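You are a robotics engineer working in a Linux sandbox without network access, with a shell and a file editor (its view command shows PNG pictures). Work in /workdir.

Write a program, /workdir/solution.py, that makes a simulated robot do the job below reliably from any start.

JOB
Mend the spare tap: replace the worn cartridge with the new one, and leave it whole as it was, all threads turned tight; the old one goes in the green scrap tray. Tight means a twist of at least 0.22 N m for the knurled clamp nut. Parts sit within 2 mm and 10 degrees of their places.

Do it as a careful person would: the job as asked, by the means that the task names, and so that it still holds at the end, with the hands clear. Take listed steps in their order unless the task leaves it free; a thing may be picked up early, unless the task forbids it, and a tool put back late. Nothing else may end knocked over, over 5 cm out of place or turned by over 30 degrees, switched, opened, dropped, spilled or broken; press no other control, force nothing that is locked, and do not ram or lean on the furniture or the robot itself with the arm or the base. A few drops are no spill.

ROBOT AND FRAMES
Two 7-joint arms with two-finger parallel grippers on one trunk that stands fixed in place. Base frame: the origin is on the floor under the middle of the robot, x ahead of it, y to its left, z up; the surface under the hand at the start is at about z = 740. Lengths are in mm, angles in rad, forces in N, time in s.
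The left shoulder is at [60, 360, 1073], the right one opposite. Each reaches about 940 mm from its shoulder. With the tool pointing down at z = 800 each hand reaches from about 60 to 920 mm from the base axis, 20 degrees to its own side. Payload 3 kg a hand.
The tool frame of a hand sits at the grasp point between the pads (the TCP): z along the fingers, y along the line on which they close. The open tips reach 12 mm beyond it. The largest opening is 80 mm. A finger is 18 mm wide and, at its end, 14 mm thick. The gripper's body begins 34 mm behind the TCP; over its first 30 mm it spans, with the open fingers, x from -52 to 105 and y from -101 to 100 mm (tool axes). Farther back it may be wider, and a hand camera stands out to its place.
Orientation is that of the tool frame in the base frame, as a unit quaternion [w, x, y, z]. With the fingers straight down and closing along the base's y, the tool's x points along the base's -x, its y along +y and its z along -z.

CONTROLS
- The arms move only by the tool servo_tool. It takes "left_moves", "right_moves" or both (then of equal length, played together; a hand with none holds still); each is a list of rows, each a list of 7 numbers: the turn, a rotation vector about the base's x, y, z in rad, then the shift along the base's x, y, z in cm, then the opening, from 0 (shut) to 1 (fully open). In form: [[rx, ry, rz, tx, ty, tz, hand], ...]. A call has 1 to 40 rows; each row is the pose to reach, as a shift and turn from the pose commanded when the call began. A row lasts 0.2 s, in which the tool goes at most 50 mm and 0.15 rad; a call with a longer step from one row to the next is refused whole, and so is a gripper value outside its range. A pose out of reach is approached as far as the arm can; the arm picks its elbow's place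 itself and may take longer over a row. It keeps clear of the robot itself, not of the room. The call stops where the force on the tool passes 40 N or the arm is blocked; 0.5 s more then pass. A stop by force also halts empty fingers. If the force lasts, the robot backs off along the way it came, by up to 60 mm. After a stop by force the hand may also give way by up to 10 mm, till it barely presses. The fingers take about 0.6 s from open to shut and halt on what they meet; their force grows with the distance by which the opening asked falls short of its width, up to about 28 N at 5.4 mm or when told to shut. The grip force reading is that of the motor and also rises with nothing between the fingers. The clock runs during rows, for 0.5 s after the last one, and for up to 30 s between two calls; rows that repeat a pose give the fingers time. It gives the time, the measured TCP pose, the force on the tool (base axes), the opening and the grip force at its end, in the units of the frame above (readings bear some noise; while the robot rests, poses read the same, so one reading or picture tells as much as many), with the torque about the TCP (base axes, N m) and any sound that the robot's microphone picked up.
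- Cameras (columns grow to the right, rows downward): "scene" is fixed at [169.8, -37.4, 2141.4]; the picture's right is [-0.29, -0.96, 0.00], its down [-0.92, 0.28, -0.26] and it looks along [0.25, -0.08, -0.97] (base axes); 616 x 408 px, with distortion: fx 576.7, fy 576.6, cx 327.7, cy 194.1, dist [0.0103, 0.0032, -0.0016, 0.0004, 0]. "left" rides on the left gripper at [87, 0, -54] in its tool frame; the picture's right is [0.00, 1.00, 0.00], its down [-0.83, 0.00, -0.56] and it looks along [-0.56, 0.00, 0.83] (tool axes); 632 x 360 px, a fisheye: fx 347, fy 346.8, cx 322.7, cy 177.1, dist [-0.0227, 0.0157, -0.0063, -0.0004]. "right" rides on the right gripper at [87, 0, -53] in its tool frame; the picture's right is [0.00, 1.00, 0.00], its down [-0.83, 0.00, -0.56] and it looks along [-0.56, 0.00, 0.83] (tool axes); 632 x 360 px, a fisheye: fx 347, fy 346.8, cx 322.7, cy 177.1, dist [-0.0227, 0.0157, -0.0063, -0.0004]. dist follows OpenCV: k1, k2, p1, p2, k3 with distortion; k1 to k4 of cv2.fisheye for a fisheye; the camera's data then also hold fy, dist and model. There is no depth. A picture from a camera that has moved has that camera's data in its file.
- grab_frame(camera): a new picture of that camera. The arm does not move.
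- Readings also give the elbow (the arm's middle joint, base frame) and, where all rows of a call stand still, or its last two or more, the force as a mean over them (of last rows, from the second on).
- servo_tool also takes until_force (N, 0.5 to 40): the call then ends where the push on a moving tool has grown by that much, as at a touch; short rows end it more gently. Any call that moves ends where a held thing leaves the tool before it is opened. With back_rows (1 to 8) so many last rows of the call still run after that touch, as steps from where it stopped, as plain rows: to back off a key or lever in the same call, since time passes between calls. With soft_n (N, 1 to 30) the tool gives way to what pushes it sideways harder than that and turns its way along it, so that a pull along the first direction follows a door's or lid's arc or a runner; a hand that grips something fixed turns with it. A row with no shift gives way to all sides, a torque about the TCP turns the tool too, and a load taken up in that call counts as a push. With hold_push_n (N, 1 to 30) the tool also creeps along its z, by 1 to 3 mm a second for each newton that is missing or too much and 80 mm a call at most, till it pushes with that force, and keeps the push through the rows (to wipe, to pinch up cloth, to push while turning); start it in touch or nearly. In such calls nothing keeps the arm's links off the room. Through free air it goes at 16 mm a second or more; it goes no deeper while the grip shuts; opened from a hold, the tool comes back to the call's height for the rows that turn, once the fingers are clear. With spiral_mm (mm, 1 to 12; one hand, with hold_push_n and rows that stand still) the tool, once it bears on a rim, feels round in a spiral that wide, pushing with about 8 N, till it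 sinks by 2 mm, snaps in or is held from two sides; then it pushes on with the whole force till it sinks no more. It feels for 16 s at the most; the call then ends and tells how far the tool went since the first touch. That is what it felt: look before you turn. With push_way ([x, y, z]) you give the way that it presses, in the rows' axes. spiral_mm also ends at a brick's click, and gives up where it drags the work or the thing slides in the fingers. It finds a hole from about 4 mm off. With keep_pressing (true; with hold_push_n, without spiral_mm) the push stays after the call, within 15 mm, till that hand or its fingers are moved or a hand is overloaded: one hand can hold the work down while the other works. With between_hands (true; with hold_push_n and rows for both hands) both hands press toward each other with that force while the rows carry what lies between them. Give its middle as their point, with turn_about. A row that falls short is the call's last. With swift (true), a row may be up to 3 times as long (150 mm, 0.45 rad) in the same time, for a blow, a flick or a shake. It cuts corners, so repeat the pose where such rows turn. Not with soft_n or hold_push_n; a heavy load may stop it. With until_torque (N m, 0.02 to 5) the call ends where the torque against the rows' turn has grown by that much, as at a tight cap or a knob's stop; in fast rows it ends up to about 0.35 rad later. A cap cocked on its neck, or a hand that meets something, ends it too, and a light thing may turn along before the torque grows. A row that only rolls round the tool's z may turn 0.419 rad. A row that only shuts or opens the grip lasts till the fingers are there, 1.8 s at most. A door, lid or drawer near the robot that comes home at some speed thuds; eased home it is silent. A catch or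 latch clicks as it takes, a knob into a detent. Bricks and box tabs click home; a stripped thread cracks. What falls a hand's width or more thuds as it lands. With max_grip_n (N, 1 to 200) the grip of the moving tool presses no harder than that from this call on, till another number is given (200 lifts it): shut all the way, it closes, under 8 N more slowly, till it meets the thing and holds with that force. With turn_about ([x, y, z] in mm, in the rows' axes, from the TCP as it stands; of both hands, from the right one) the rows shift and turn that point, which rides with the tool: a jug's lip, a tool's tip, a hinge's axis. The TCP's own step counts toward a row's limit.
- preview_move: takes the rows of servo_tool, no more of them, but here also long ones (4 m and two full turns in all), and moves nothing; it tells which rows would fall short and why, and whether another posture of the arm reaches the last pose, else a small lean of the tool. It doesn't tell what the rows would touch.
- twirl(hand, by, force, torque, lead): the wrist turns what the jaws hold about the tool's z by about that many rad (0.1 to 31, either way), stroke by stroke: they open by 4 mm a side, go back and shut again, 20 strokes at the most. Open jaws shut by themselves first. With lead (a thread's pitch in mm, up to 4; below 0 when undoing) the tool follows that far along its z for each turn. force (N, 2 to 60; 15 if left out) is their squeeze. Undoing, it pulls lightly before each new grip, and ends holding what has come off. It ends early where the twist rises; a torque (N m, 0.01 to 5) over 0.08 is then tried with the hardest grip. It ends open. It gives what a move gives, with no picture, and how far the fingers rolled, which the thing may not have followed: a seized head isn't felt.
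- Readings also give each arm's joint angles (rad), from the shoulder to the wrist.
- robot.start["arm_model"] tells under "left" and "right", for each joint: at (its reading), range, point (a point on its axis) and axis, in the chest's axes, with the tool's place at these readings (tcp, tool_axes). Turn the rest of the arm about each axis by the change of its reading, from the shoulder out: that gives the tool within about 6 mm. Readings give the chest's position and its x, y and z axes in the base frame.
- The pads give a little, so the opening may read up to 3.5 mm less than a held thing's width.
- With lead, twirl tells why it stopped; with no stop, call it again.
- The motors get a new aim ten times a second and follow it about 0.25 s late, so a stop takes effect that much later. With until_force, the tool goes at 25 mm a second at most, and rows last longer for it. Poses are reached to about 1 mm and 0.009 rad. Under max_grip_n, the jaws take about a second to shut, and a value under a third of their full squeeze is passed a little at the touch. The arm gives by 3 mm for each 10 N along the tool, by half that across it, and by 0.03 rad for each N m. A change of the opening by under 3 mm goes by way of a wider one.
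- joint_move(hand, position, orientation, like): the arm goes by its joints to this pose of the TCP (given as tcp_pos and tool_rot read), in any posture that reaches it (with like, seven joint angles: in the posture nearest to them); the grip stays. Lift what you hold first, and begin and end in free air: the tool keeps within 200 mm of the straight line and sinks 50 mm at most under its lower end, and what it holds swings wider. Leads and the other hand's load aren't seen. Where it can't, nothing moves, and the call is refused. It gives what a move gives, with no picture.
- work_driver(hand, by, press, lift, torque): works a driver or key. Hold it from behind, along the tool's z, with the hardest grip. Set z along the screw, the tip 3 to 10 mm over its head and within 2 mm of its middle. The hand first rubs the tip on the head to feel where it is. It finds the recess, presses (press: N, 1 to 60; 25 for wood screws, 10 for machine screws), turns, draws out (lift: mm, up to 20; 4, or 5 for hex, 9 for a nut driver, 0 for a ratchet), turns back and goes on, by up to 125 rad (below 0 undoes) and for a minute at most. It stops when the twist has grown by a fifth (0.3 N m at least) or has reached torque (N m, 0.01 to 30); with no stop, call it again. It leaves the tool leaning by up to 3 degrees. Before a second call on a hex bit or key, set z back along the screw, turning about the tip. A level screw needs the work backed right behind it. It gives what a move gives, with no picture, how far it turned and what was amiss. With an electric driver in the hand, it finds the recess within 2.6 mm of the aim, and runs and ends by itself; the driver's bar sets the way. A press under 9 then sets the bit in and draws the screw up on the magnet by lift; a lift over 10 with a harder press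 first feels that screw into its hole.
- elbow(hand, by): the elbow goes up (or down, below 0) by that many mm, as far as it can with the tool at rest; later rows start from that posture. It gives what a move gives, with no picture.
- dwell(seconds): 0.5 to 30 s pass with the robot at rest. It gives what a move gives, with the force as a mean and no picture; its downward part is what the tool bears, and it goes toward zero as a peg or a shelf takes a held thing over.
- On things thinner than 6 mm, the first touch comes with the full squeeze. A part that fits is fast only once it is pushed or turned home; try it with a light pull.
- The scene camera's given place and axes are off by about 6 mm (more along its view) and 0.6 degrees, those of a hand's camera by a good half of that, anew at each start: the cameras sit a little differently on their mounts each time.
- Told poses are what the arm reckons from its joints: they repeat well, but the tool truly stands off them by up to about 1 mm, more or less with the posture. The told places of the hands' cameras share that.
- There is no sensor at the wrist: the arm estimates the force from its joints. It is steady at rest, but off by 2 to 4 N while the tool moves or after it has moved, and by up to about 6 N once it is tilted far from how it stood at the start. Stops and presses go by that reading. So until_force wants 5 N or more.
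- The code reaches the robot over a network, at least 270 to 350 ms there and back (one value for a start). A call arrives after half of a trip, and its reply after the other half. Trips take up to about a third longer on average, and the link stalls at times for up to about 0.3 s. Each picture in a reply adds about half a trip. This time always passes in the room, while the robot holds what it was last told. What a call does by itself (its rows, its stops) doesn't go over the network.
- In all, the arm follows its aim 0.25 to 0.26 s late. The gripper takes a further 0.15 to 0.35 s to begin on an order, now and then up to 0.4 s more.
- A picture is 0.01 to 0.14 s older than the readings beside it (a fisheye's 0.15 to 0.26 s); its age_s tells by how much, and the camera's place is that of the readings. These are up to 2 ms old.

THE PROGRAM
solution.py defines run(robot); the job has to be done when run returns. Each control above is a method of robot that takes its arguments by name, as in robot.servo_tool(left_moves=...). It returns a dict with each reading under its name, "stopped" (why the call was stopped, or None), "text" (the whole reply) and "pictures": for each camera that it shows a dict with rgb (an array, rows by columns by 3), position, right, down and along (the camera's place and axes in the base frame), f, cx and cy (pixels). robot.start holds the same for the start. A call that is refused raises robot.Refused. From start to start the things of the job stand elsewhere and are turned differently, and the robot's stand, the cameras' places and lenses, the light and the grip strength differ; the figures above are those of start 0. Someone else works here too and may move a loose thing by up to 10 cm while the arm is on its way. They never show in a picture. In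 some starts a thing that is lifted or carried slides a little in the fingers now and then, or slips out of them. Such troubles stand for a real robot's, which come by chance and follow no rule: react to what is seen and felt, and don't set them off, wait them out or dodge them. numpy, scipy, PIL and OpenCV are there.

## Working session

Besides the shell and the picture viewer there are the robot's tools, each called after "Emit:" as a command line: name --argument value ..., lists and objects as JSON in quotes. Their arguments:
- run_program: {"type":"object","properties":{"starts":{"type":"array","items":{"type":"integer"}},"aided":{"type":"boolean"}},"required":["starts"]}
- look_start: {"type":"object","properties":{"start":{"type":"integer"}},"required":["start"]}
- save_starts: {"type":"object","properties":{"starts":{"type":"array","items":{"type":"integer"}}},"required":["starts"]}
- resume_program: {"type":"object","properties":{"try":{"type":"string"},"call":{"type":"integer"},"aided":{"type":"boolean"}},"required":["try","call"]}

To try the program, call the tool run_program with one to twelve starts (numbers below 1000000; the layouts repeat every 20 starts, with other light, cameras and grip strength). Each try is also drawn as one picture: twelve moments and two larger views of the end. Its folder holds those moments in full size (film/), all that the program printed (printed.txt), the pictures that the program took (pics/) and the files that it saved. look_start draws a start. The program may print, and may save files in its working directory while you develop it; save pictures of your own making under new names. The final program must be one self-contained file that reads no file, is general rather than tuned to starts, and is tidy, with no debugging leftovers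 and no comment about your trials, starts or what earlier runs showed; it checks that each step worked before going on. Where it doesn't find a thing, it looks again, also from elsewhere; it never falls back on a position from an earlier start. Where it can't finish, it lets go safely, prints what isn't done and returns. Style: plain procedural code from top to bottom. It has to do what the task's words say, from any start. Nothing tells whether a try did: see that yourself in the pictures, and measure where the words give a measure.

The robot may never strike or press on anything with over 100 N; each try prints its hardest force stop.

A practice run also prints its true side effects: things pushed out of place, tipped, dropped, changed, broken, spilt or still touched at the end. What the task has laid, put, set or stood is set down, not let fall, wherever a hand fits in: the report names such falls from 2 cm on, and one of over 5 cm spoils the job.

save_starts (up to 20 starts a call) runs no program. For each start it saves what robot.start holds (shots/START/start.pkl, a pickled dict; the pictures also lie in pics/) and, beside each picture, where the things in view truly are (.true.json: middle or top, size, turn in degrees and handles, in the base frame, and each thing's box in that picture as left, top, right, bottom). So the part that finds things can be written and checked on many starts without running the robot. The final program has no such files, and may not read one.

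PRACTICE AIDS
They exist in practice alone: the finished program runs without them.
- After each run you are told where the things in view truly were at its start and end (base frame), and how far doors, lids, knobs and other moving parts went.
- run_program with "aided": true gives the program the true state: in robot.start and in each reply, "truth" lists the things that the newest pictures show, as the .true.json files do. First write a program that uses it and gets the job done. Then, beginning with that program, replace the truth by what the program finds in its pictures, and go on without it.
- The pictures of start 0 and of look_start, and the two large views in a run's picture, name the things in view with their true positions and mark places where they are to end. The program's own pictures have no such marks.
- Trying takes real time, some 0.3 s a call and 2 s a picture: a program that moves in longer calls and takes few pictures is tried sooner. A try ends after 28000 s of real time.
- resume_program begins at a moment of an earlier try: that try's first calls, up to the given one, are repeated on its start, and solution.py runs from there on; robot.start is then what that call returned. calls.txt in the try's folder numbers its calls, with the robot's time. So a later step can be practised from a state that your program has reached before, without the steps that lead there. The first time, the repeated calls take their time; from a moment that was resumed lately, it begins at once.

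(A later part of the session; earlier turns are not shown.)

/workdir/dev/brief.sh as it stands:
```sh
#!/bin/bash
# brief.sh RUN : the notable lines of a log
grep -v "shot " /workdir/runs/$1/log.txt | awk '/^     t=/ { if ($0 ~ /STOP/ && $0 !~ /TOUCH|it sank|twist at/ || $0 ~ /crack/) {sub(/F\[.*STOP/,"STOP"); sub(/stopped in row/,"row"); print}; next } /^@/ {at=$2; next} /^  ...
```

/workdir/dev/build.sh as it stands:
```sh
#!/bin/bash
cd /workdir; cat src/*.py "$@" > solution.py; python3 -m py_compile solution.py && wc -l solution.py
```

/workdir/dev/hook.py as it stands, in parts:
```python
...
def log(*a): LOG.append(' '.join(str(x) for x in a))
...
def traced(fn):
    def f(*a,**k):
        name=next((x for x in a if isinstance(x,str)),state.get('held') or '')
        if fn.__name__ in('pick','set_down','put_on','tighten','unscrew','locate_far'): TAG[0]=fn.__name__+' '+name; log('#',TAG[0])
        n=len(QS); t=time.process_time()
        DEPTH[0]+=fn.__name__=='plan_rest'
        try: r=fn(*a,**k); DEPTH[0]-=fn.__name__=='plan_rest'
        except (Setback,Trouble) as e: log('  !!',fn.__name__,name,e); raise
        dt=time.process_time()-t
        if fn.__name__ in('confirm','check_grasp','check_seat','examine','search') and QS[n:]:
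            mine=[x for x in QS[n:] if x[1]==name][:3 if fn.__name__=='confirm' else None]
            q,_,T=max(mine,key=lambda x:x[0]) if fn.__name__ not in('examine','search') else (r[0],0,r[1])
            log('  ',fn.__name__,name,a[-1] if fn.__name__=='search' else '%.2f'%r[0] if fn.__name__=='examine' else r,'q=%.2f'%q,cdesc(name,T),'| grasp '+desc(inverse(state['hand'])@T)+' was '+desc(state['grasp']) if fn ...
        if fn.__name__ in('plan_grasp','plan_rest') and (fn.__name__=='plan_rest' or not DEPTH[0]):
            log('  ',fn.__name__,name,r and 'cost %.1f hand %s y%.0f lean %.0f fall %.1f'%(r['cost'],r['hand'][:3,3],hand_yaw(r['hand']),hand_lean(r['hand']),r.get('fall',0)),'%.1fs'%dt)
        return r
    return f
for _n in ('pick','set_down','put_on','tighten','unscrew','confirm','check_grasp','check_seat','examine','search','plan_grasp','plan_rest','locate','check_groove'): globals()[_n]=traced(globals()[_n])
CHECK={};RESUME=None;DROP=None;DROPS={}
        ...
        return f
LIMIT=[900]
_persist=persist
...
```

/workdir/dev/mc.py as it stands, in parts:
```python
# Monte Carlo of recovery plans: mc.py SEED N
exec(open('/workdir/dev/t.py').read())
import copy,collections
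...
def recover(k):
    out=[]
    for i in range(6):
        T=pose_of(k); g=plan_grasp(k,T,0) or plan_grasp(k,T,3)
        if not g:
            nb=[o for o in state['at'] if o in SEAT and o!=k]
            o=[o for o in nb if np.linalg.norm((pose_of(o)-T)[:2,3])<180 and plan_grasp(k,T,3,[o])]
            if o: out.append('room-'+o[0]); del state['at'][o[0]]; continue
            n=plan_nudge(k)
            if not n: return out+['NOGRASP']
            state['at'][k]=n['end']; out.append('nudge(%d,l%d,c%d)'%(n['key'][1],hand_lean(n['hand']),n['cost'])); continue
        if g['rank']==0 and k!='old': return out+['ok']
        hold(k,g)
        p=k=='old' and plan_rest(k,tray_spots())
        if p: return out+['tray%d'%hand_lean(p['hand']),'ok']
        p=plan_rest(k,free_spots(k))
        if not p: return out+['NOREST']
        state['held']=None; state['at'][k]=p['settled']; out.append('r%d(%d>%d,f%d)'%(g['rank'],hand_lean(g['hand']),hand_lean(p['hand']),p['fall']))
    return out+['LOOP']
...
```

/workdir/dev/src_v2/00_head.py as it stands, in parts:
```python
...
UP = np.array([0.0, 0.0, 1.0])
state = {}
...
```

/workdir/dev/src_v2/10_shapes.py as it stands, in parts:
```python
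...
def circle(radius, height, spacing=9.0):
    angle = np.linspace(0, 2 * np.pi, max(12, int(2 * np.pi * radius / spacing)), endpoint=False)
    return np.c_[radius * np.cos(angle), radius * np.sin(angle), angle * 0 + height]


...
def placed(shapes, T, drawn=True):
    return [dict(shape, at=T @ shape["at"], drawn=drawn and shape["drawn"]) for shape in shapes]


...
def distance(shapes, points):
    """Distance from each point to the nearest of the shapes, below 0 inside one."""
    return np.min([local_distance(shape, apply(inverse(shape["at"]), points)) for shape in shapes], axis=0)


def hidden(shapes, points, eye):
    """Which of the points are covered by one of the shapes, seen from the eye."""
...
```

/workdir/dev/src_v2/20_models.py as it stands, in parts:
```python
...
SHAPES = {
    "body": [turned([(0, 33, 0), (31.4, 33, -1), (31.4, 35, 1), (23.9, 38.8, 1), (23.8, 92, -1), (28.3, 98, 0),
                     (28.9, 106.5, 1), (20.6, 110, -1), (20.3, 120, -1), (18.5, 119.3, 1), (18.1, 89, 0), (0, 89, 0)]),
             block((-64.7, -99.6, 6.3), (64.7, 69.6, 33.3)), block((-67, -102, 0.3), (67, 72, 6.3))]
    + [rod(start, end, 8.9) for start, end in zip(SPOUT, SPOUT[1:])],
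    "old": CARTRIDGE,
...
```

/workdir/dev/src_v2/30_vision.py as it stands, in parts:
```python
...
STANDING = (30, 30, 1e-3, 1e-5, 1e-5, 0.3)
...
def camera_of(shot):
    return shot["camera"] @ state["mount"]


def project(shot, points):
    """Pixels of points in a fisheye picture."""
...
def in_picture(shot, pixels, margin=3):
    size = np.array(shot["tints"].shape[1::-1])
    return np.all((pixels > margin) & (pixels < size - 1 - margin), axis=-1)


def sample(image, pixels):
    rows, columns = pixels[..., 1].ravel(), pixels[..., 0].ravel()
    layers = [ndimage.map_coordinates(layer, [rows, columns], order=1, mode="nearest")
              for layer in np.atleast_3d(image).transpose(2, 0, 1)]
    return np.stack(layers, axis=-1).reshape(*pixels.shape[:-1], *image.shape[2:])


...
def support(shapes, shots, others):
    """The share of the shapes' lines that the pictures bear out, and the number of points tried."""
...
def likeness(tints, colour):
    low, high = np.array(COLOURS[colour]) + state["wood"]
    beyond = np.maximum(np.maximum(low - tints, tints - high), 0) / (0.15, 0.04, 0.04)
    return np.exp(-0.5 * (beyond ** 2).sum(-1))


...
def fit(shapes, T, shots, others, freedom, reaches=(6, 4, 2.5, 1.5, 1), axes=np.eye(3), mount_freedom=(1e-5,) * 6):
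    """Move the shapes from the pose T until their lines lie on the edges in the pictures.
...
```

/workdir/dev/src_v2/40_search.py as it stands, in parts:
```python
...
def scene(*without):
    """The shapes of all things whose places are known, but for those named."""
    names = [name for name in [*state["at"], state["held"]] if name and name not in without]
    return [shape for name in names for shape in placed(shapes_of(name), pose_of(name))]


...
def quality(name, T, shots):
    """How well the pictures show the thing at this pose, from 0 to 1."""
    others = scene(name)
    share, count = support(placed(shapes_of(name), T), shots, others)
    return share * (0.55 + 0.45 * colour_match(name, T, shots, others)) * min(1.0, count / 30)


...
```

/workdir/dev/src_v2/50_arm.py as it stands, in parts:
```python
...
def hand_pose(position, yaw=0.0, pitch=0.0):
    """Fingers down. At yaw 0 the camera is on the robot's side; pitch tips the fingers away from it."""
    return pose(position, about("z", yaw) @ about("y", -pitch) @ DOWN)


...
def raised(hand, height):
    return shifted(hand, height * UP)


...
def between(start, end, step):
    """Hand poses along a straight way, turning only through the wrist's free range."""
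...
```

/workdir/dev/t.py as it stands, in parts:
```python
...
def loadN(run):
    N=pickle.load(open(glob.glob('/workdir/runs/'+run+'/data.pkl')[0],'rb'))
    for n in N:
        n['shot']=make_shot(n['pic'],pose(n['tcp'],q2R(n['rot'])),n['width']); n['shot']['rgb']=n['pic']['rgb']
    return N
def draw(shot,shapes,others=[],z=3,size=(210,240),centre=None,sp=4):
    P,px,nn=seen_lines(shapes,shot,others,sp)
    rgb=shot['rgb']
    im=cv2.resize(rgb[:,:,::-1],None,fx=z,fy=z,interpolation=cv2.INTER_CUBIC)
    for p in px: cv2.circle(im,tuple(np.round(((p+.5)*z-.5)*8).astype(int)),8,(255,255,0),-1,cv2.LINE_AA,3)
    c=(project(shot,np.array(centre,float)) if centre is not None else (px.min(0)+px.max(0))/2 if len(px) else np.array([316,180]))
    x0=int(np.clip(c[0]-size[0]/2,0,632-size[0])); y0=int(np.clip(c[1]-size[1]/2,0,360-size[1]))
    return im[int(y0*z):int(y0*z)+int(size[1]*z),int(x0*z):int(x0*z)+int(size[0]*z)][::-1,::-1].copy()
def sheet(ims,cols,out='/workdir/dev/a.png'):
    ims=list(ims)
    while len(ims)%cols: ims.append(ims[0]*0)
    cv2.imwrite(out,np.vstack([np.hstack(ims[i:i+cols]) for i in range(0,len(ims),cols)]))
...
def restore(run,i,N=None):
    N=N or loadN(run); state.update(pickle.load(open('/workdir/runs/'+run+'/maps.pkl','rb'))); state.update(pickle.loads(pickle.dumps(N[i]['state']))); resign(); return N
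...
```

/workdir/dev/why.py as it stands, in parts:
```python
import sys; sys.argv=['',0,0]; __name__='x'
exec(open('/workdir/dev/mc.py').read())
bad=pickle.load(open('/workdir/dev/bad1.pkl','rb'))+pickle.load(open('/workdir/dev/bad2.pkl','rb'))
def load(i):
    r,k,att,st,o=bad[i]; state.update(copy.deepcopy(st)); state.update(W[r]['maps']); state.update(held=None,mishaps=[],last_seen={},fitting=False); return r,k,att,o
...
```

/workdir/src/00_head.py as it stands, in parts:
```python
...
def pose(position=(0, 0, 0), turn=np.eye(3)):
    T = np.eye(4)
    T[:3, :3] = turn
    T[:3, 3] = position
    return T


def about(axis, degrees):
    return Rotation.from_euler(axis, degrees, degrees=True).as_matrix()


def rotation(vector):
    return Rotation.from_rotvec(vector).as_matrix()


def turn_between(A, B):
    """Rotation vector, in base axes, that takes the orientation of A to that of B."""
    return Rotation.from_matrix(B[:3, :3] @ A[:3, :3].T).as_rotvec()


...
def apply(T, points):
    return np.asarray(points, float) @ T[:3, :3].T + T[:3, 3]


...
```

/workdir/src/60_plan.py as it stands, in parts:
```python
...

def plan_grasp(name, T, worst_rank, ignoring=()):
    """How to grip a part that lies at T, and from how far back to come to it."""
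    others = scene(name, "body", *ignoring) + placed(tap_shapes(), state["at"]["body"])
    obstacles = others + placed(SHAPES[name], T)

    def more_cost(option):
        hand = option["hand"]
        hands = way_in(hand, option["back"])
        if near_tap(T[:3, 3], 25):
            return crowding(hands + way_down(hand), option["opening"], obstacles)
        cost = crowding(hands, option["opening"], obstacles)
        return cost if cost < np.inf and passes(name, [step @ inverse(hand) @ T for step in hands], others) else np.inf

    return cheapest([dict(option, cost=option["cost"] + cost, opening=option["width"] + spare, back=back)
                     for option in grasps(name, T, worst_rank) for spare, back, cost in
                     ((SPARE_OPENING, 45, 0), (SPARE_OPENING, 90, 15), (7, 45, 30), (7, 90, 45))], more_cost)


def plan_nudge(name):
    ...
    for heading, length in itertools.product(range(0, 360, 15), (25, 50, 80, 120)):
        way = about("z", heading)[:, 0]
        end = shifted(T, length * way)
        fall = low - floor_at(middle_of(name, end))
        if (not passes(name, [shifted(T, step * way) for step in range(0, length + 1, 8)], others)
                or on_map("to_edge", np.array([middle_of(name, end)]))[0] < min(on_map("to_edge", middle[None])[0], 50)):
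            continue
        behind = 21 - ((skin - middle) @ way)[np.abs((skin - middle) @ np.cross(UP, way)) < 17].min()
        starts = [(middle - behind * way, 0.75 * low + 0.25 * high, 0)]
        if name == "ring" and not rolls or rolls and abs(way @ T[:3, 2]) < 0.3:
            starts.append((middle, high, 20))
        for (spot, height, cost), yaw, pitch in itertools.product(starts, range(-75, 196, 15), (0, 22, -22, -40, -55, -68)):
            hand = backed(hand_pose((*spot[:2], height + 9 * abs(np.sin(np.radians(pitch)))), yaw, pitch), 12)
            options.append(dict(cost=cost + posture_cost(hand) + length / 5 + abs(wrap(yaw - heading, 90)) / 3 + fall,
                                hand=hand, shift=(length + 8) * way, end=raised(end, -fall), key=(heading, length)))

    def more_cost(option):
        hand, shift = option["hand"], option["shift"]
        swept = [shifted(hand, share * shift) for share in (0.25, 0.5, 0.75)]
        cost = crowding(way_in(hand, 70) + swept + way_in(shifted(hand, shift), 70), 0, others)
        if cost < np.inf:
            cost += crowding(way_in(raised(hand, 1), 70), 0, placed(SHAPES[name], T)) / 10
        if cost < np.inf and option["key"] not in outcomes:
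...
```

```bash
cd /workdir; python3 - <<'E'
p='src/60_plan.py'; s=open(p).read()
s=s.replace("worst_rank, ignoring=()):","worst_rank, ignoring=None):").replace('"body", *ignoring)','"body", ignoring)')
s=s.replace('''        starts = [(middle - behind * way, 0.75 * low + 0.25 * high, 0)]
        if name == "ring" and not rolls or rolls and abs(way @ T[:3, 2]) < 0.3:
            starts.append((middle, high, 20))
''','''        starts = [(middle - behind * way, 0.75 * low + 0.25 * high, 0)]
        if rolls and abs(way @ T[:3, 2]) < 0.3:
            starts += [(middle, high, 20)]
        elif name == "ring":
            starts += [(middle, high, 20), (middle + 13 * way, high, 30)]
''')
s=s.replace('''                                hand=hand, shift=(length + 8) * way, end=raised(end, -fall), key=(heading, length)))''','''                                hand=hand, shift=(length + 8) * way, on_top=height == high, end=raised(end, -fall),
                                key=(heading, length)))''')
open(p,'w').write(s)
p='dev/mc.py'; s=open(p).read()
s=s.replace("plan_grasp(k,T,3,[o])","plan_grasp(k,T,3,o)"); open(p,'w').write(s)
p='dev/hook.py'; s=open(p).read()
s=s.replace("LIMIT=[900]","LIMIT=[2000]").replace("'plan_rest','locate',","'plan_rest','plan_nudge','nudge','locate',").replace("in('plan_grasp','plan_rest') and (fn.__name__=='plan_rest' or","in('plan_grasp','plan_rest','plan_nudge') and (fn.__name__!='plan_grasp' or").replace("DEPTH[0]+=fn.__name__=='plan_rest'","DEPTH[0]+=fn.__name__ in('plan_rest','plan_nudge')").replace("DEPTH[0]-=fn.__name__=='plan_rest'","DEPTH[0]-=fn.__name__ in('plan_rest','plan_nudge')").replace("r.get('fall',0)),","r.get('fall',0))+(' shift %s top %s'%(r['shift'],r['on_top']) if 'shift' in r else ''),")
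s=s.replace("'unscrew','locate_far')","'unscrew','nudge')")
open(p,'w').write(s)
E
python3 - <<'E'
import pickle
for r in ('023_start7','023_start8'):
    c=pickle.load(open('/workdir/runs/%s/check.pkl'%r,'rb')); print(r,[(k,v[0]) for k,v in c.items()][:22])
E
echo "RESUME=('023_start7',115)" > dev/c7.py; dev/build.sh dev/hook.py dev/c7.py
```

```text
023_start7 [(1, 0), (13, 1), (30, 2), (40, 2), (47, 3), (90, 4), (106, 5), (115, 5)]
023_start8 [(1, 0), (13, 1), (31, 2), (47, 3), (87, 3), (99, 3), (105, 3), (108, 3), (111, 3), (114, 3), (117, 3), (120, 3), (123, 3), (126, 3), (129, 3), (133, 3), (137, 3)]
1720 solution.py
```

Emit:
resume_program --try "023_start7" --call 115 --aided true

```text
start 7: the program ran to its end; ended at 1305 s after 470 calls; force stops 0; side effects: tp nut was dropped, not set down; tp dome was dropped, not set down; tp worn was dropped, not set down; tp cartridge was dropped, not set down; picture: runs/025_start7/film.png
truly, at the start (base frame, mm): new cartridge middle [411.0, -82.0, 779.0], turned 1.0 degrees; spare tap lever middle [476.0, -187.0, 902.0], turned -90.0 degrees; brass dome middle [510.0, -187.0, 869.0], turned -90.0 degrees; green scrap tray top [555.0, 39.0, 744.0], turned -179.0 degrees; green scrap tray middle [555.0, 39.0, 754.0], turned -179.0 degrees; tap leaflet middle [725.0, -103.0, 888.0], turned -101.0 degrees; blue jet middle [475.0, 158.0, 757.0], turned -90.0 degrees; blue jet middle [435.0, 158.0, 757.0], turned -90.0 degrees; knurled hub nut middle [565.0, 128.0, 749.0], turned -90.0 degrees; white jet middle [475.0, 203.0, 757.0], turned -90.0 degrees; white jet middle [435.0, 203.0, 757.0], turned -90.0 degrees; jet holder middle [455.0, 203.0, 747.0], turned -90.0 degrees; salt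 strainer middle [565.0, 198.0, 756.0], turned -90.0 degrees; spare tap body middle [510.0, -225.0, 808.0], turned -90.0 degrees; white jet middle [475.0, 248.0, 757.0], turned -90.0 degrees; salt cap middle [655.0, 178.0, 756.0], turned -90.0 degrees
truly, at the end (base frame, mm): new cartridge middle [510.0, -187.0, 868.0], turned 91.0 degrees; thrust ring middle [511.0, -187.0, 867.0], turned 147.0 degrees; spare tap lever middle [526.0, -405.0, 752.0], turned -100.0 degrees; knurled clamp nut middle [416.0, -194.0, 765.0], turned 81.0 degrees; brass dome middle [551.0, -58.0, 761.0], turned -9.0 degrees; worn cartridge middle [540.0, 23.0, 761.0], turned 143.0 degrees; green scrap tray top [555.0, 39.0, 744.0], turned -179.0 degrees; tap leaflet middle [725.0, -103.0, 888.0], turned -101.0 degrees; spare tap body middle [510.0, -225.0, 808.0], turned -90.0 degrees; green scrap tray middle [555.0, 39.0, 754.0], turned -179.0 degrees; knurled hub nut middle [565.0, 128.0, 749.0], turned -90.0 degrees; salt cap middle [655.0, 178.0, 756.0], turned -90.0 degrees; blue jet middle [475.0, 158.0, 757.0], turned -90.0 degrees; salt strainer middle [565.0, 198.0, 756.0], turned -90.0 degrees; blue jet middle [435.0, 158.0, 757.0], turned -90.0 degrees; white jet middle [475.0, 203.0, 757.0], turned -90.0 degrees
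old: there was no room to grip it
old: there was no room to grip it
old: there was no room to grip it
old: there was no room to grip it
old: the arm was stopped on its way
old: there was no room to grip it
old: there was no room to grip it
old: it slipped out of the fingers
old: the fingers did not get hold of it
old: the fingers did not get hold of it
old: the fingers did not get hold of it
old: there was no room to grip it
old: it slipped out of the fingers
new: the arm was stopped on its way
new: the arm was stopped on its way
new: the arm was stopped on its way
new: the arm was stopped on its way
ring: it slipped out of the fingers
udge(name)
    ~~~~~^^^^^^
  File "solution.py", line 1659, in f
    try: r=fn(*a,**k); DEPTH[0]-=fn.__name__ in('plan_rest','plan_nudge')
           ~~^^^^^^^^
  File "solution.py", line 1300, in nudge
    raise Trouble("there is no room to grip it")
<run_path>.Trouble: there is no room to grip it
```

```bash
cd /workdir; dev/brief.sh 025_start7 175 | grep -v "plan_grasp.*None" | head -90
```

```text
 examine old 0.39 q=0.39 c=[450.4 -78.8 756.8] yaw -138.4 tilt 91.2 TRUE old(c=[451, -79, 757] yaw 127 tilt 90) 5.9s
 !! pick old there was no room to grip it (@115)
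 examine old 0.46 q=0.46 c=[449.6 -78.8 756.5] yaw -137.5 tilt 91.2 TRUE old(c=[451, -79, 757] yaw 130 tilt 90) 5.9s
 !! pick old there was no room to grip it (@129)
 examine old 0.43 q=0.43 c=[449. -78.6 756.4] yaw -135.9 tilt 92.1 TRUE old(c=[450, -80, 757] yaw 131 tilt 91) 6.3s
 !! pick old there was no room to grip it (@144)
 examine old 0.42 q=0.42 c=[448.5 -79.1 756.6] yaw -136.4 tilt 91.9 TRUE old(c=[450, -80, 757] yaw 131 tilt 91) 5.6s
 !! pick old there was no room to grip it (@159)
 t=401 [ 401.8 -164.8 988.6] y59 t0 STOP row 11: the arm was blocked (forearm on something outside) 
 !! examine old the arm was stopped on its way (@174)
 !! locate old the arm was stopped on its way (@174)
 examine old 0.35 q=0.35 c=[448.3 -79.1 756.4] yaw -139.1 tilt 91.5 TRUE old(c=[450, -80, 757] yaw 131 tilt 91) 5.6s
 examine old 0.15 q=0.15 c=[ 509.6 -187. 863.3] yaw 11.9 tilt 1 TRUE old(c=[450, -80, 757] yaw 131 tilt 91) 6.3s
 examine old 0.19 q=0.19 c=[ 510.1 -183.2 870.8] yaw 1.1 tilt 5.2 TRUE old(c=[450, -80, 757] yaw 131 tilt 91) 6.6s
 examine old 0.17 q=0.17 c=[625.2 162.6 778.4] yaw 127.3 tilt 177.9 TRUE old(c=[450, -80, 757] yaw 131 tilt 91) 6.7s
 !! pick old there was no room to grip it (@181)
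 examine old 0.38 q=0.38 c=[448.3 -79.6 756.6] yaw -138.2 tilt 91.3 TRUE old(c=[450, -80, 757] yaw 131 tilt 91) 5.7s
 examine old 0.17 q=0.17 c=[ 509.6 -187.8 865.3] yaw 12.2 tilt 6 TRUE old(c=[450, -80, 757] yaw 131 tilt 91) 6.4s
 plan_grasp old cost 1002.2 hand [445.7 -79.6 762.4] y37 lean 15 fall 0 0.2s
 !! pick old there was no room to grip it (@233)
 ** DROP new at [ 437.2 -266.4 1048.3] (@258)
 !! set_down new it slipped out of the fingers (@258)
 !! pick old it slipped out of the fingers (@258)
 examine new 0.47 q=0.47 c=[ 374.6 -279.7 755.4] yaw 160.7 tilt 91.7 TRUE new(c=[375, -281, 757] yaw 90 tilt 90) 6.7s
 plan_grasp old cost 1002.2 hand [445.7 -79.6 762.4] y37 lean 15 fall 0 0.2s
 !! pick old the fingers did not get hold of it (@261)
 examine old 0.43 q=0.43 c=[449.7 -79.8 755.5] yaw -127.5 tilt 91.4 TRUE old(c=[450, -80, 757] yaw 132 tilt 91) 5.9s
 plan_grasp old cost 1002.3 hand [447.2 -79.9 761.3] y39 lean 15 fall 0 0.3s
 !! pick old the fingers did not get hold of it (@278)
 examine old 0.39 q=0.39 c=[448.9 -78.8 756.3] yaw -127.6 tilt 91.1 TRUE old(c=[450, -79, 757] yaw 131 tilt 91) 5s
 plan_grasp old cost 1002.3 hand [446.3 -78.9 762.1] y38 lean 15 fall 0 0.3s
 !! pick old the fingers did not get hold of it (@295)
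 examine old 0.33 q=0.33 c=[448.5 -78.3 756.1] yaw -134.7 tilt 91.5 TRUE old(c=[450, -79, 757] yaw 131 tilt 91) 4.9s
 examine old 0.38 q=0.38 c=[448.6 -78.5 756.3] yaw -138 tilt 91.2 TRUE old(c=[450, -79, 757] yaw 131 tilt 91) 6.3s
 plan_grasp old cost 1005.3 hand [465.2 -65.5 762.3] y38 lean 20 fall 0 0.2s
 !! pick old there was no room to grip it (@312)
 ** DROP nut at [ 442.7 -131.5 1007.6] (@338)
 !! set_down nut it slipped out of the fingers (@338)
 !! pick old it slipped out of the fingers (@338)
 examine nut 0.36 q=0.36 c=[ 415.8 -193.6 764.4] yaw -8.5 tilt 90.5 TRUE nut(c=[416, -194, 765] yaw 81 tilt 90) 4.7s
 examine nut 0.57 q=0.57 c=[ 414.9 -193.2 764.8] yaw 172.7 tilt 87.7 TRUE nut(c=[416, -194, 765] yaw 81 tilt 90) 1.1s
 plan_grasp old cost 1005.3 hand [465.2 -65.5 762.3] y38 lean 20 fall 0 0.2s
 confirm old True q=0.35 c=[538.4 23.3 761.2] yaw -126.5 tilt 90 TRUE old(c=[540, 23, 761] yaw 143 tilt 91) 
 plan_grasp new cost 1031.2 hand [ 391.6 -279.4 761.6] y1 lean 20 fall 0 0.2s
 t=864 [ 387.3 -262.3 992.5] y4 t18 STOP row 11: the arm was blocked (forearm on something outside) 
 !! pick new the arm was stopped on its way (@379)
 plan_grasp new cost 1029.9 hand [ 368.5 -279.8 759.7] y181 lean 44 fall 0 0.2s
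 t=877 [ 381.1 -203.2 993.3] y156 t33 STOP row 20: the arm was blocked (forearm on something outside) 
 !! pick new the arm was stopped on its way (@384)
 plan_grasp new cost 1029.9 hand [ 368.5 -279.8 759.7] y181 lean 44 fall 0 0.2s
 t=889 [ 383.3 -211.3 993.1] y154 t32 STOP row 20: the arm was blocked (forearm on something outside) 
 !! pick new the arm was stopped on its way (@388)
 plan_grasp new cost 1031.2 hand [ 391.6 -279.4 761.6] y1 lean 20 fall 0 0.2s
 t=898 [ 389.2 -255.4 992.3] y5 t18 STOP row 11: the arm was blocked 
 !! pick new the arm was stopped on its way (@392)
 plan_grasp new cost 1038.7 hand [ 372.6 -279.7 755.4] y181 lean 32 fall 0 0.2s
 confirm new False q=0.59 c=[ 375.9 -280.4 755.4] yaw 129.6 tilt 91.7 TRUE new(c=[375, -281, 757] yaw 90 tilt 90) 
 plan_grasp new cost 1031.3 hand [ 392.9 -280.4 761.6] y-0 lean 20 fall 0 0.3s
 examine new 0.64 q=0.64 c=[413.6 0.2 777.8] yaw 22.9 tilt 0.2 TRUE new(c=[414, 0, 779] yaw -156 tilt 0) 1.6s
 confirm new False q=08 c=[430.6 -4. 778.7] yaw -114.3 tilt 0 TRUE new(c=[414, 0, 779] yaw -156 tilt 0) 1.7s
 ** DROP ring at [ 585.4 -357.3 994.3] (@470)
 !! put_on ring it slipped out of the fingers (@470)
 examine ring 0.72 q=0.72 c=[ 575.2 -338. 743.7] yaw -0 tilt 0.8 TRUE ring(c=[575, -339, 744] yaw -74 tilt 0) 1.2s
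 plan_grasp nut cost 1025.2 hand [ 402.5 -190.6 769.1] y181 lean 55 fall 0 0.5s
 examine nut 0.34 q=0.34 c=[ 414.5 -193.2 764.7] yaw 172.6 tilt 91.4 TRUE nut(c=[416, -194, 765] yaw 81 tilt 90) 4.9s
 examine nut 0.49 q=0.49 c=[ 414.7 -193. 764.2] yaw 171.4 tilt 88.1 TRUE nut(c=[416, -194, 765] yaw 81 tilt 90) 6.1s
 confirm nut False q=0.32 c=[ 415.3 -193.5 765.1] yaw -8.8 tilt 91.7 TRUE nut(c=[416, -194, 765] yaw 81 tilt 90) 11s
 plan_grasp nut cost 1025.2 hand [ 402.3 -190. 768.4] y179 lean 55 fall 0 0.5s
 examine nut 0.34 q=0.34 c=[ 414.6 -193.3 764.6] yaw 172.4 tilt 90.9 TRUE nut(c=[416, -194, 765] yaw 81 tilt 90) 4.6s
 examine nut 0.41 q=0.41 c=[ 415.3 -192.9 763.2] yaw -9.1 tilt 91.9 TRUE nut(c=[416, -194, 765] yaw 81 tilt 90) 5.8s
 examine nut 0.32 q=0.32 c=[ 649.2 -290.6 765.9] yaw 67.9 tilt 92.9 TRUE nut(c=[416, -194, 765] yaw 81 tilt 90) 5.6s
 examine nut 0.30 q=0.30 c=[651.4 181. 753. ] yaw -0.1 tilt 8.5 TRUE nut(c=[416, -194, 765] yaw 81 tilt 90) 6.1s
 examine nut 0.48 q=0.48 c=[ 682.5 -230.3 778.4] yaw 53.4 tilt 96.5 TRUE nut(c=[416, -194, 765] yaw 81 tilt 90) 2.9s
 confirm nut False q=0.33 c=[ 415.3 -193.5 765. ] yaw -8.9 tilt 91.8 TRUE nut(c=[416, -194, 765] yaw 81 tilt 90) 38.8s
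 plan_nudge nut None 15.3s
 !! nudge nut there is no room to grip it (@507)
 !! pick nut there is no room to grip it (@507)
Traceback (most recent call last):
 File "solution.py", line 1715, in run
 for step,name,words in STEPS[i:RESUME[2] if len(RESUME)>2 else None]: persist(step,name)
 ~~~~~~~^^^^^^^^^^^
 File "solution.py", line 1689, in persist
 return _persist(one,name)
 File "solution.py", line 1554, in persist
 if step(name):
 ~~~~^^^^^^
 File "solution.py", line 1688, in one
 return step(name)
 File "solution.py", line 1532, in put_back
 pick(name)
```

View /workdir/runs/025_start7/film.png

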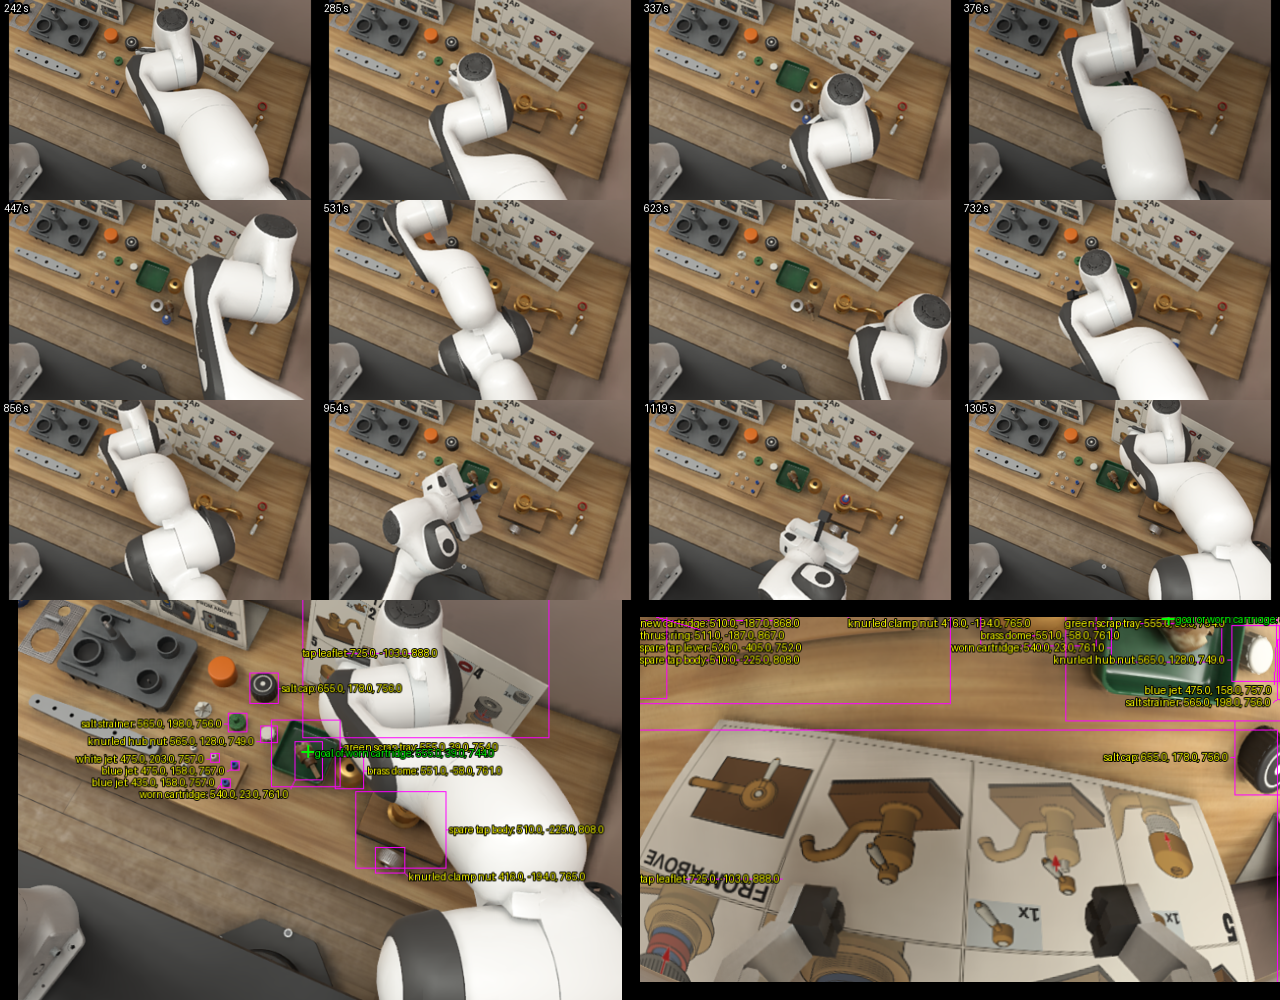

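```bash
cd /workdir; L=runs/025_start7/log.txt; grep "plan_nudge" $L | cut -c1-150; awk '/# nudge/{n++} n==1' $L | head -16 | sed 's/ q\[.*\] el/ el/' | cut -c1-150; echo; grep -B4 "arm was blocked" $L | grep "t=" | sed 's/F\[.*q\[/q[/' | cut -c1-120 | head -14; echo; grep -B5 "did not get hold" $L | head -7| sed 's/ q\[.*\] el/ el/' | cut -c1-150; grep -B8 -m1 "forearm" runs/025_start7/calls.txt | cut -c1-200
```

```text
   plan_nudge old cost 28.2 hand [461.4 -69.8 789.2] y45 lean 22 fall 0.0 shift [ 23.3 -23.3   0. ] top True 2.9s
   plan_nudge old cost 27.9 hand [460.4 -69.7 788.9] y45 lean 22 fall 0.0 shift [ 23.3 -23.3   0. ] top True 2.0s
   plan_nudge old cost 27.9 hand [459.8 -69.6 789.2] y45 lean 22 fall 0.0 shift [ 23.3 -23.3   0. ] top True 2.1s
   plan_nudge old cost 28.1 hand [459.3 -70.  789.4] y45 lean 22 fall 0.0 shift [ 23.3 -23.3   0. ] top True 2.6s
   plan_nudge old cost 27.8 hand [459.2 -70.  788.9] y45 lean 22 fall 0.0 shift [ 23.3 -23.3   0. ] top True 3.1s
   plan_nudge nut None 15.3s
    try: r=fn(*a,**k); DEPTH[0]-=fn.__name__ in('plan_rest','plan_nudge')
    try: r=fn(*a,**k); DEPTH[0]-=fn.__name__ in('plan_rest','plan_nudge')
# nudge old
   plan_nudge old cost 28.2 hand [461.4 -69.8 789.2] y45 lean 22 fall 0.0 shift [ 23.3 -23.3   0. ] top True 2.9s
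     t=268 [479.4 -51.3 989.4] y45 t22 F[-0.7, 0.1, -0.2] Tz0.10 w0.0 el=-274  
     t=269 [480.5 -51.2 854.2] y45 t22 F[-1.0, -0.8, 0.7] Tz0.11 w0.0 el=-242  
     shot 2
   confirm old True q=0.39 c=[449.8 -78.7 756.8] yaw -138.0 tilt 91.2  TRUE old(c=[451.0, -79.0, 757.0] yaw 127 tilt 90) 
     t=274 [462.5 -68.4 794.5] y45 t22 F[0.7, -1.4, 1.8] Tz0.08 w0.0 el=-234  
     t=276 [459.9 -69.4 789.5] y45 t22 F[1.4, -0.1, 2.1] Tz0.08 w0.0 el=-232 STOP stopped in row 5: TOUCH 
     t=278 [483.4 -92.9 789.2] y45 t22 F[-0.6, -0.9, 0.1] Tz0.01 w0.0 el=-239  
     t=280 [502.5 -74.2 854.2] y45 t22 F[-2.0, -2.2, -0.5] Tz0.08 w0.0 el=-249  
  !! pick old there was no room to grip it
@ 129 scrap old
     t=282 [502.3 -74.5 973.4] y45 t22 F[0.2, -0.4, 1.5] Tz-0.08 w80.1 el=-275  
     t=285 [411.8 -60.4 972.9] y-15 t0 F[-0.3, -1.7, 0.1] Tz-0.08 w80.1 el=-326  
     t=286 [412.1 -61.3 898.6] y-15 t0 F[0.3, -2.3, 0.6] Tz0.04 w80.1 el=-299  
     shot 3

     t=394 [410.7 -60.5 972.5] y-15 t1 q[ 1.  -0.1 -0.3  2.5 -0.   0.8  1. ] el=-340  
     t=395 [411.1 -61.4 898.1] y-15 t0 q[ 1.   0.  -0.3  2.5  0.   0.6  1. ] el=-293  
     t=398 [410.4 -61.6 989.9] y-15 t0 q[ 1.1 -0.2 -0.4  2.5 -0.1  0.8  1. ] el=-354  
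     t=401 [ 401.8 -164.8  988.6] y59 t0 q[ 1.1 -0.4 -0.6  2.7 -0.3  0.9 -0.2] el=-445 STOP stopped in row 11: the arm w
     t=860 [564.1  53.1 995.2] y50 t21 q[ 0.7  0.6 -0.   1.3 -0.   1.6 -0.2] el=-194  
     t=864 [ 387.3 -262.3  992.5] y4 t18 q[ 0.4 -0.7 -0.1  3.  -0.4  0.6  0.5] el=-428 STOP stopped in row 11: the arm w
     t=871 [564.   53.  995.1] y50 t21 q[ 0.7  0.6  0.   1.3 -0.1  1.6 -0.1] el=-198  
     t=877 [ 381.1 -203.2  993.3] y156 t33 q[ 0.6 -0.6 -0.1  3.  -1.   0.4 -1.4] el=-436 STOP stopped in row 20: the arm
     t=889 [ 383.3 -211.3  993.1] y154 t32 q[ 0.5 -0.7 -0.1  3.  -0.9  0.4 -1.5] el=-435 STOP stopped in row 20: the arm
     t=898 [ 389.2 -255.4  992.3] y5 t18 q[ 0.4 -0.7 -0.2  3.  -0.4  0.6  0.5] el=-429 STOP stopped in row 11: the arm w

   confirm old True q=0.44 c=[449.1 -80.6 756.6] yaw -136.7 tilt 91.3  TRUE old(c=[450.0, -81.0, 757.0] yaw 129 tilt 90) 
     t=647 [446.6 -80.2 761.7] y39 t15 F[-1.1, -1.1, 1.6] Tz0.06 w37.8 el=-273  
     t=649 [446.6 -80.3 761.8] y39 t15 F[-0.8, -1.3, 1.6] Tz0.03 w33.6 el=-273  
     t=651 [446.6 -80.3 761.8] y39 t15 F[0.0, -0.9, 0.2] Tz0.01 w38.5 el=-273  
     t=652 [438.7 -71.8 805.9] y39 t15 F[0.1, -2.4, -0.4] Tz0.01 w38.5 el=-283  
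  !! pick old the fingers did not get hold of it
--
```

```bash
cd /workdir; grep -n "shot \|nut" runs/025_start7/log.txt | awk '/shot/{s=s" "$NF; next} /examine nut|confirm nut/{print s, $2,$3,$4,$5; s=""} /#/{s=""}' | cut -c1-100 | tail -12; python3 - <<'E'
exec(open('/workdir/dev/t.py').read())
N=loadN('025_start7'); ims=[]
T=pose((416,-194,764.6),about('yz',(90,171)))@pose((0,0,-13))
for i,n in enumerate(N):
    if i>len(N)-22 or 'nut' in n['truth'] and n['truth']['nut']['tilt']>80 and len(ims)<3:
        c=camera_of(n['shot'])[:3,3]
        if np.linalg.norm(c-T[:3,3])<250 and in_picture(n['shot'],project(n['shot'],T[:3,3]),30):
            restore('025_start7',i,N); state['at'].pop('nut',None)
            F=fit(SHAPES['nut'],T,[n['shot']],scene(),STANDING); q=quality('nut',F,[n['shot']]); s=support(placed(SHAPES['nut'],F),[n['shot']],scene())
            im=draw(n['shot'],placed(SHAPES['nut'],F),scene(),z=2.5,size=(150,150),sp=6); cv2.putText(im,'%d q%.2f s%.2f'%(i,q,s[0]),(5,20),0,.7,(0,255,255),2); ims.append(im)
sheet(ims[:8],4)
E
```

```text
 46 confirm nut True q=0.67
 48 49 examine nut 0.36 q=0.36
 50 51 examine nut 0.57 q=0.57
 75 76 77 examine nut 0.34 q=0.34
 78 79 examine nut 0.49 q=0.49
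 confirm nut False q=0.32
 80 81 82 examine nut 0.34 q=0.34
 83 84 examine nut 0.41 q=0.41
 85 86 87 examine nut 0.32 q=0.32
 88 89 90 examine nut 0.30 q=0.30
 91 92 93 94 examine nut 0.48 q=0.48
 confirm nut False q=0.33
```

View /workdir/dev/a.png

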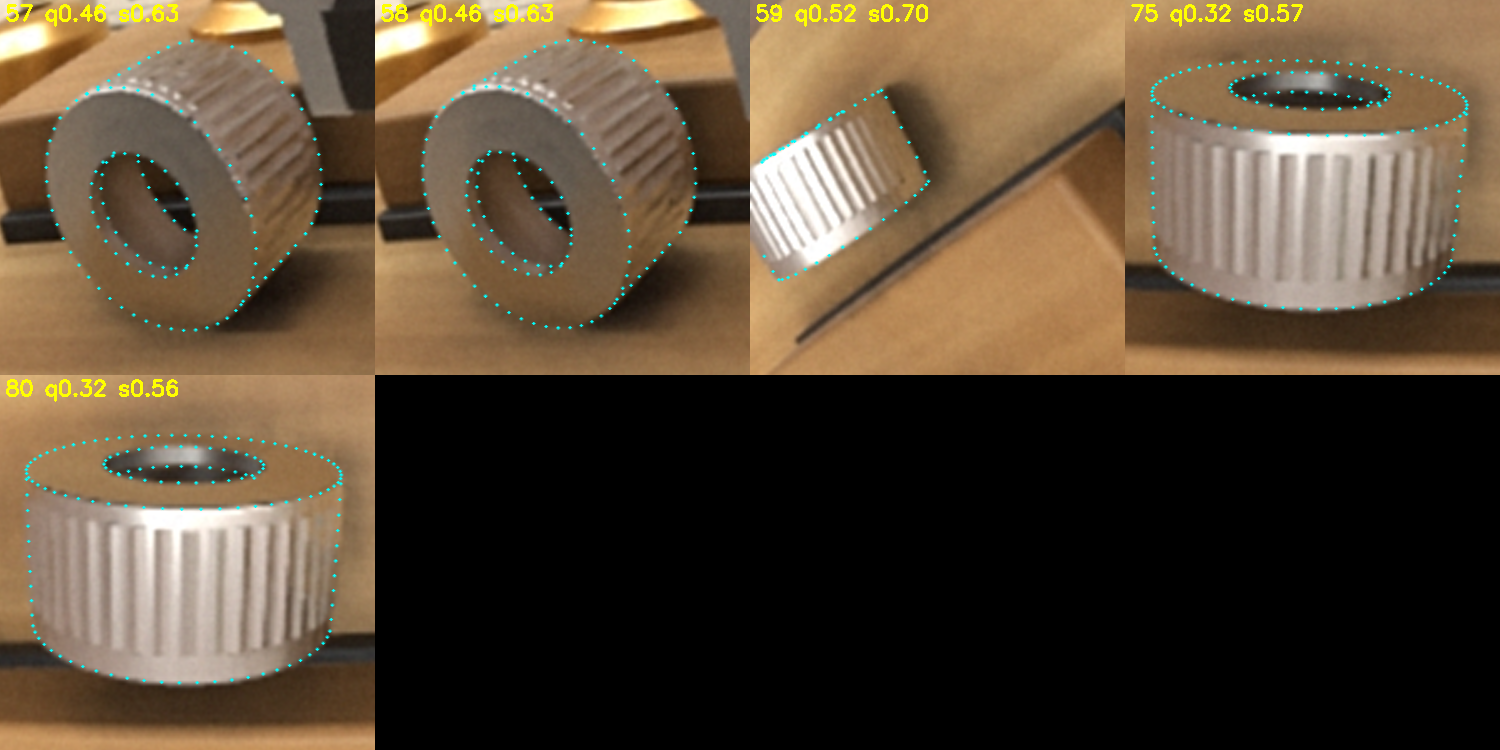

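```bash
cd /workdir; python3 - <<'E'
exec(open('/workdir/dev/t.py').read())
import re
N=loadN('025_start7')
T=pose((415.3,-193.5,764.6),about('yz',(90,171)))@pose((0,0,-13))
restore('025_start7',75,N)
for i in (48,49,50,51,57,59,75,76,77,78,79):
    sh=N[i]['shot']; sp=apply(T,np.r_[circle(24.7,8,4),circle(24.7,17,4)]); up=distance(placed(SHAPES['nut'],T),sp+2*UP)>1.3
    ok=up&~hidden(placed(SHAPES['nut'],T),sp,camera_of(sh)[:3,3]); t=sample(sh['tints'],project(sh,sp[ok]))
    print(i,ok.sum(),np.percentile(t-state['wood'],[20,50,80],axis=0).T.round(2).tolist(),likeness(t,'grey').mean().round(2))
N8=loadN('023_start8'); print([(i,n['truth']['nut']['tilt']) for i,n in enumerate(N8) if 'nut' in n['truth'] and n['truth']['nut']['tilt']>100])
AM=pickle.load(open('/workdir/shots/0/start.pkl','rb'))['arm_model']['right']
def arm_frames(joints):
    T, points, axes = pose((0,0,1073)), [], []
    for angle, point, axis in zip(joints - AM["at"], np.array(AM["point"]), np.array(AM["axis"])):
        points.append(apply(T, point)); axes.append(T[:3,:3] @ axis)
        turn = rotation(axis*angle)
        T = T @ pose(point - turn @ point, turn)
    return np.array(points), np.array(axes), T @ pose(AM["tcp"], np.transpose(AM["tool_axes"]))
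def follow(joints,hands):
    for hand in hands:
        for _ in range(2):
            points,axes,at=arm_frames(joints)
            J=np.c_[np.cross(axes,at[:3,3]-points)/300,axes].T
            joints=joints+np.linalg.lstsq(J,np.r_[(hand-at)[:3,3]/300,turn_between(at,hand)],rcond=None)[0]
    return joints
rows=[]
for l in open('/workdir/runs/025_start7/log.txt'):
    m=re.match(r'\s+t=(\d+) \[(.*?)\] y(\S+) t(\d+) .* q\[(.*?)\] el=(\S+)',l)
    if m: rows.append((np.array(m[2].split(),float),float(m[3]),int(m[4]),np.array(m[5].split(),float),float(m[6])))
n=0
for a,b in zip(rows,rows[1:]):
    if a[2]<2 and b[2]<2 and np.linalg.norm(a[0]-b[0])>100:
        A,B=hand_pose(a[0],a[1]),hand_pose(b[0],b[1]); q0=follow(a[3],[A]); q=follow(q0,between(A,B,30)); n+=1
        if n%3==0 and n<50: print(b[0].round(),'from',a[3][:3],'pred',q[:3],'true',b[3][:3],'el %.0f/%.0f -> %.0f/%.0f'%(arm_frames(q0)[0][3][1],a[4],arm_frames(q)[0][3][1],b[4]))
E
```

```text
48 20 [[0.13, 0.25, 0.32], [-0.19, -0.18, -0.16], [0.32, 0.34, 0.35]] 1.0
49 20 [[0.42, 0.57, 0.63], [-0.25, -0.23, -0.2], [0.34, 0.36, 0.37]] 1.0
50 20 [[0.43, 0.58, 0.63], [-0.25, -0.24, -0.2], [0.35, 0.38, 0.39]] 1.0
51 20 [[0.2, 0.31, 0.42], [-0.22, -0.21, -0.18], [0.33, 0.34, 0.35]] 1.0
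57 16 [[-0.06, 0.0, 0.15], [-0.12, -0.1, -0.08], [0.2, 0.23, 0.27]] 0.69
59 19 [[0.21, 0.48, 0.61], [-0.25, -0.22, -0.18], [0.34, 0.37, 0.39]] 1.0
75 20 [[-0.09, 0.2, 0.25], [-0.18, -0.17, -0.1], [0.29, 0.33, 0.35]] 0.99
76 20 [[0.0, 0.08, 0.16], [-0.15, -0.13, -0.1], [0.28, 0.3, 0.31]] 0.95
77 20 [[0.26, 0.42, 0.55], [-0.22, -0.21, -0.19], [0.34, 0.35, 0.35]] 1.0
78 20 [[0.3, 0.45, 0.59], [-0.23, -0.22, -0.2], [0.34, 0.35, 0.36]] 1.0
79 20 [[0.21, 0.39, 0.56], [-0.23, -0.2, -0.15], [0.32, 0.35, 0.37]] 1.0
[(16, 180), (17, 180)]
[ 402. -168.  989.] from [ 0.7 -0.1 -0. ] pred [ 0.76 -0.37 -0.25] true [ 0.8 -0.4 -0.3] el -337/-336 -> -401/-406
[411. -62. 990.] from [ 1.1 -0.4 -0.6] pred [ 1.08 -0.16 -0.37] true [ 1.1 -0.2 -0.4] el -441/-445 -> -351/-351
[608. 120. 901.] from [0.6 0.6 0.2] pred [0.58 0.75 0.18] true [0.6 0.8 0.2] el -208/-210 -> -196/-199
[637. 157. 994.] from [0.6 1.  0.3] pred [0.57 0.89 0.31] true [0.6 0.9 0.3] el -177/-176 -> -181/-180
[411. -81. 853.] from [ 0.5 -0.2  0.2] pred [0.48 0.14 0.18] true [0.5 0.1 0.2] el -338/-337 -> -289/-290
[ 423. -332.  865.] from [ 0.3 -0.6 -0.2] pred [ 0.34 -0.1  -0.28] true [ 0.3 -0.1 -0.3] el -405/-409 -> -366/-366
[432. -34. 898.] from [ 0.1 -0.1  0.6] pred [0.11 0.16 0.6 ] true [0.1 0.2 0.6] el -309/-310 -> -301/-299
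[449. -25. 991.] from [ 0.1 -0.1  0.2] pred [ 0.31 -0.    0.4 ] true [0.3 0.  0.4] el -337/-337 -> -306/-305
[ 440. -174. 1007.] from [ 0.6 -0.   0.1] pred [ 0.43 -0.29  0.02] true [ 0.6 -0.3 -0.1] el -311/-311 -> -363/-372
[408.   6. 865.] from [ 0.8 -0.   0. ] pred [0.81 0.23 0.01] true [ 0.9  0.2 -0. ] el -309/-308 -> -250/-247
[ 414.    0. 1049.] from [ 0.8  0.3 -0. ] pred [ 0.8  -0.1  -0.01] true [ 0.8 -0.1  0. ] el -244/-244 -> -324/-324
[ 608. -407.  798.] from [ 0.   0.1 -0.1] pred [-0.01  0.48 -0.07] true [-0.   0.5 -0. ] el -367/-366 -> -368/-372
[ 585. -320.  865.] from [ 0.1  0.  -0. ] pred [ 0.09  0.28 -0.01] true [0.1 0.3 0. ] el -353/-353 -> -347/-347
[ 574. -339.  995.] from [0.  0.4 0. ] pred [ 0.02 -0.    0.02] true [ 0. -0.  0.] el -354/-353 -> -357/-356
[ 480. -268.  992.] from [ 0.4 -0.6  0.2] pred [ 0.69 -0.27 -0.48] true [ 0.7 -0.3 -0.5] el -386/-387 -> -398/-398
[ 613. -341. 1100.] from [ 0.3  0.2 -0.3] pred [ 0.34 -0.01 -0.3 ] true [ 0.3 -0.  -0.3] el -340/-340 -> -358/-358
```

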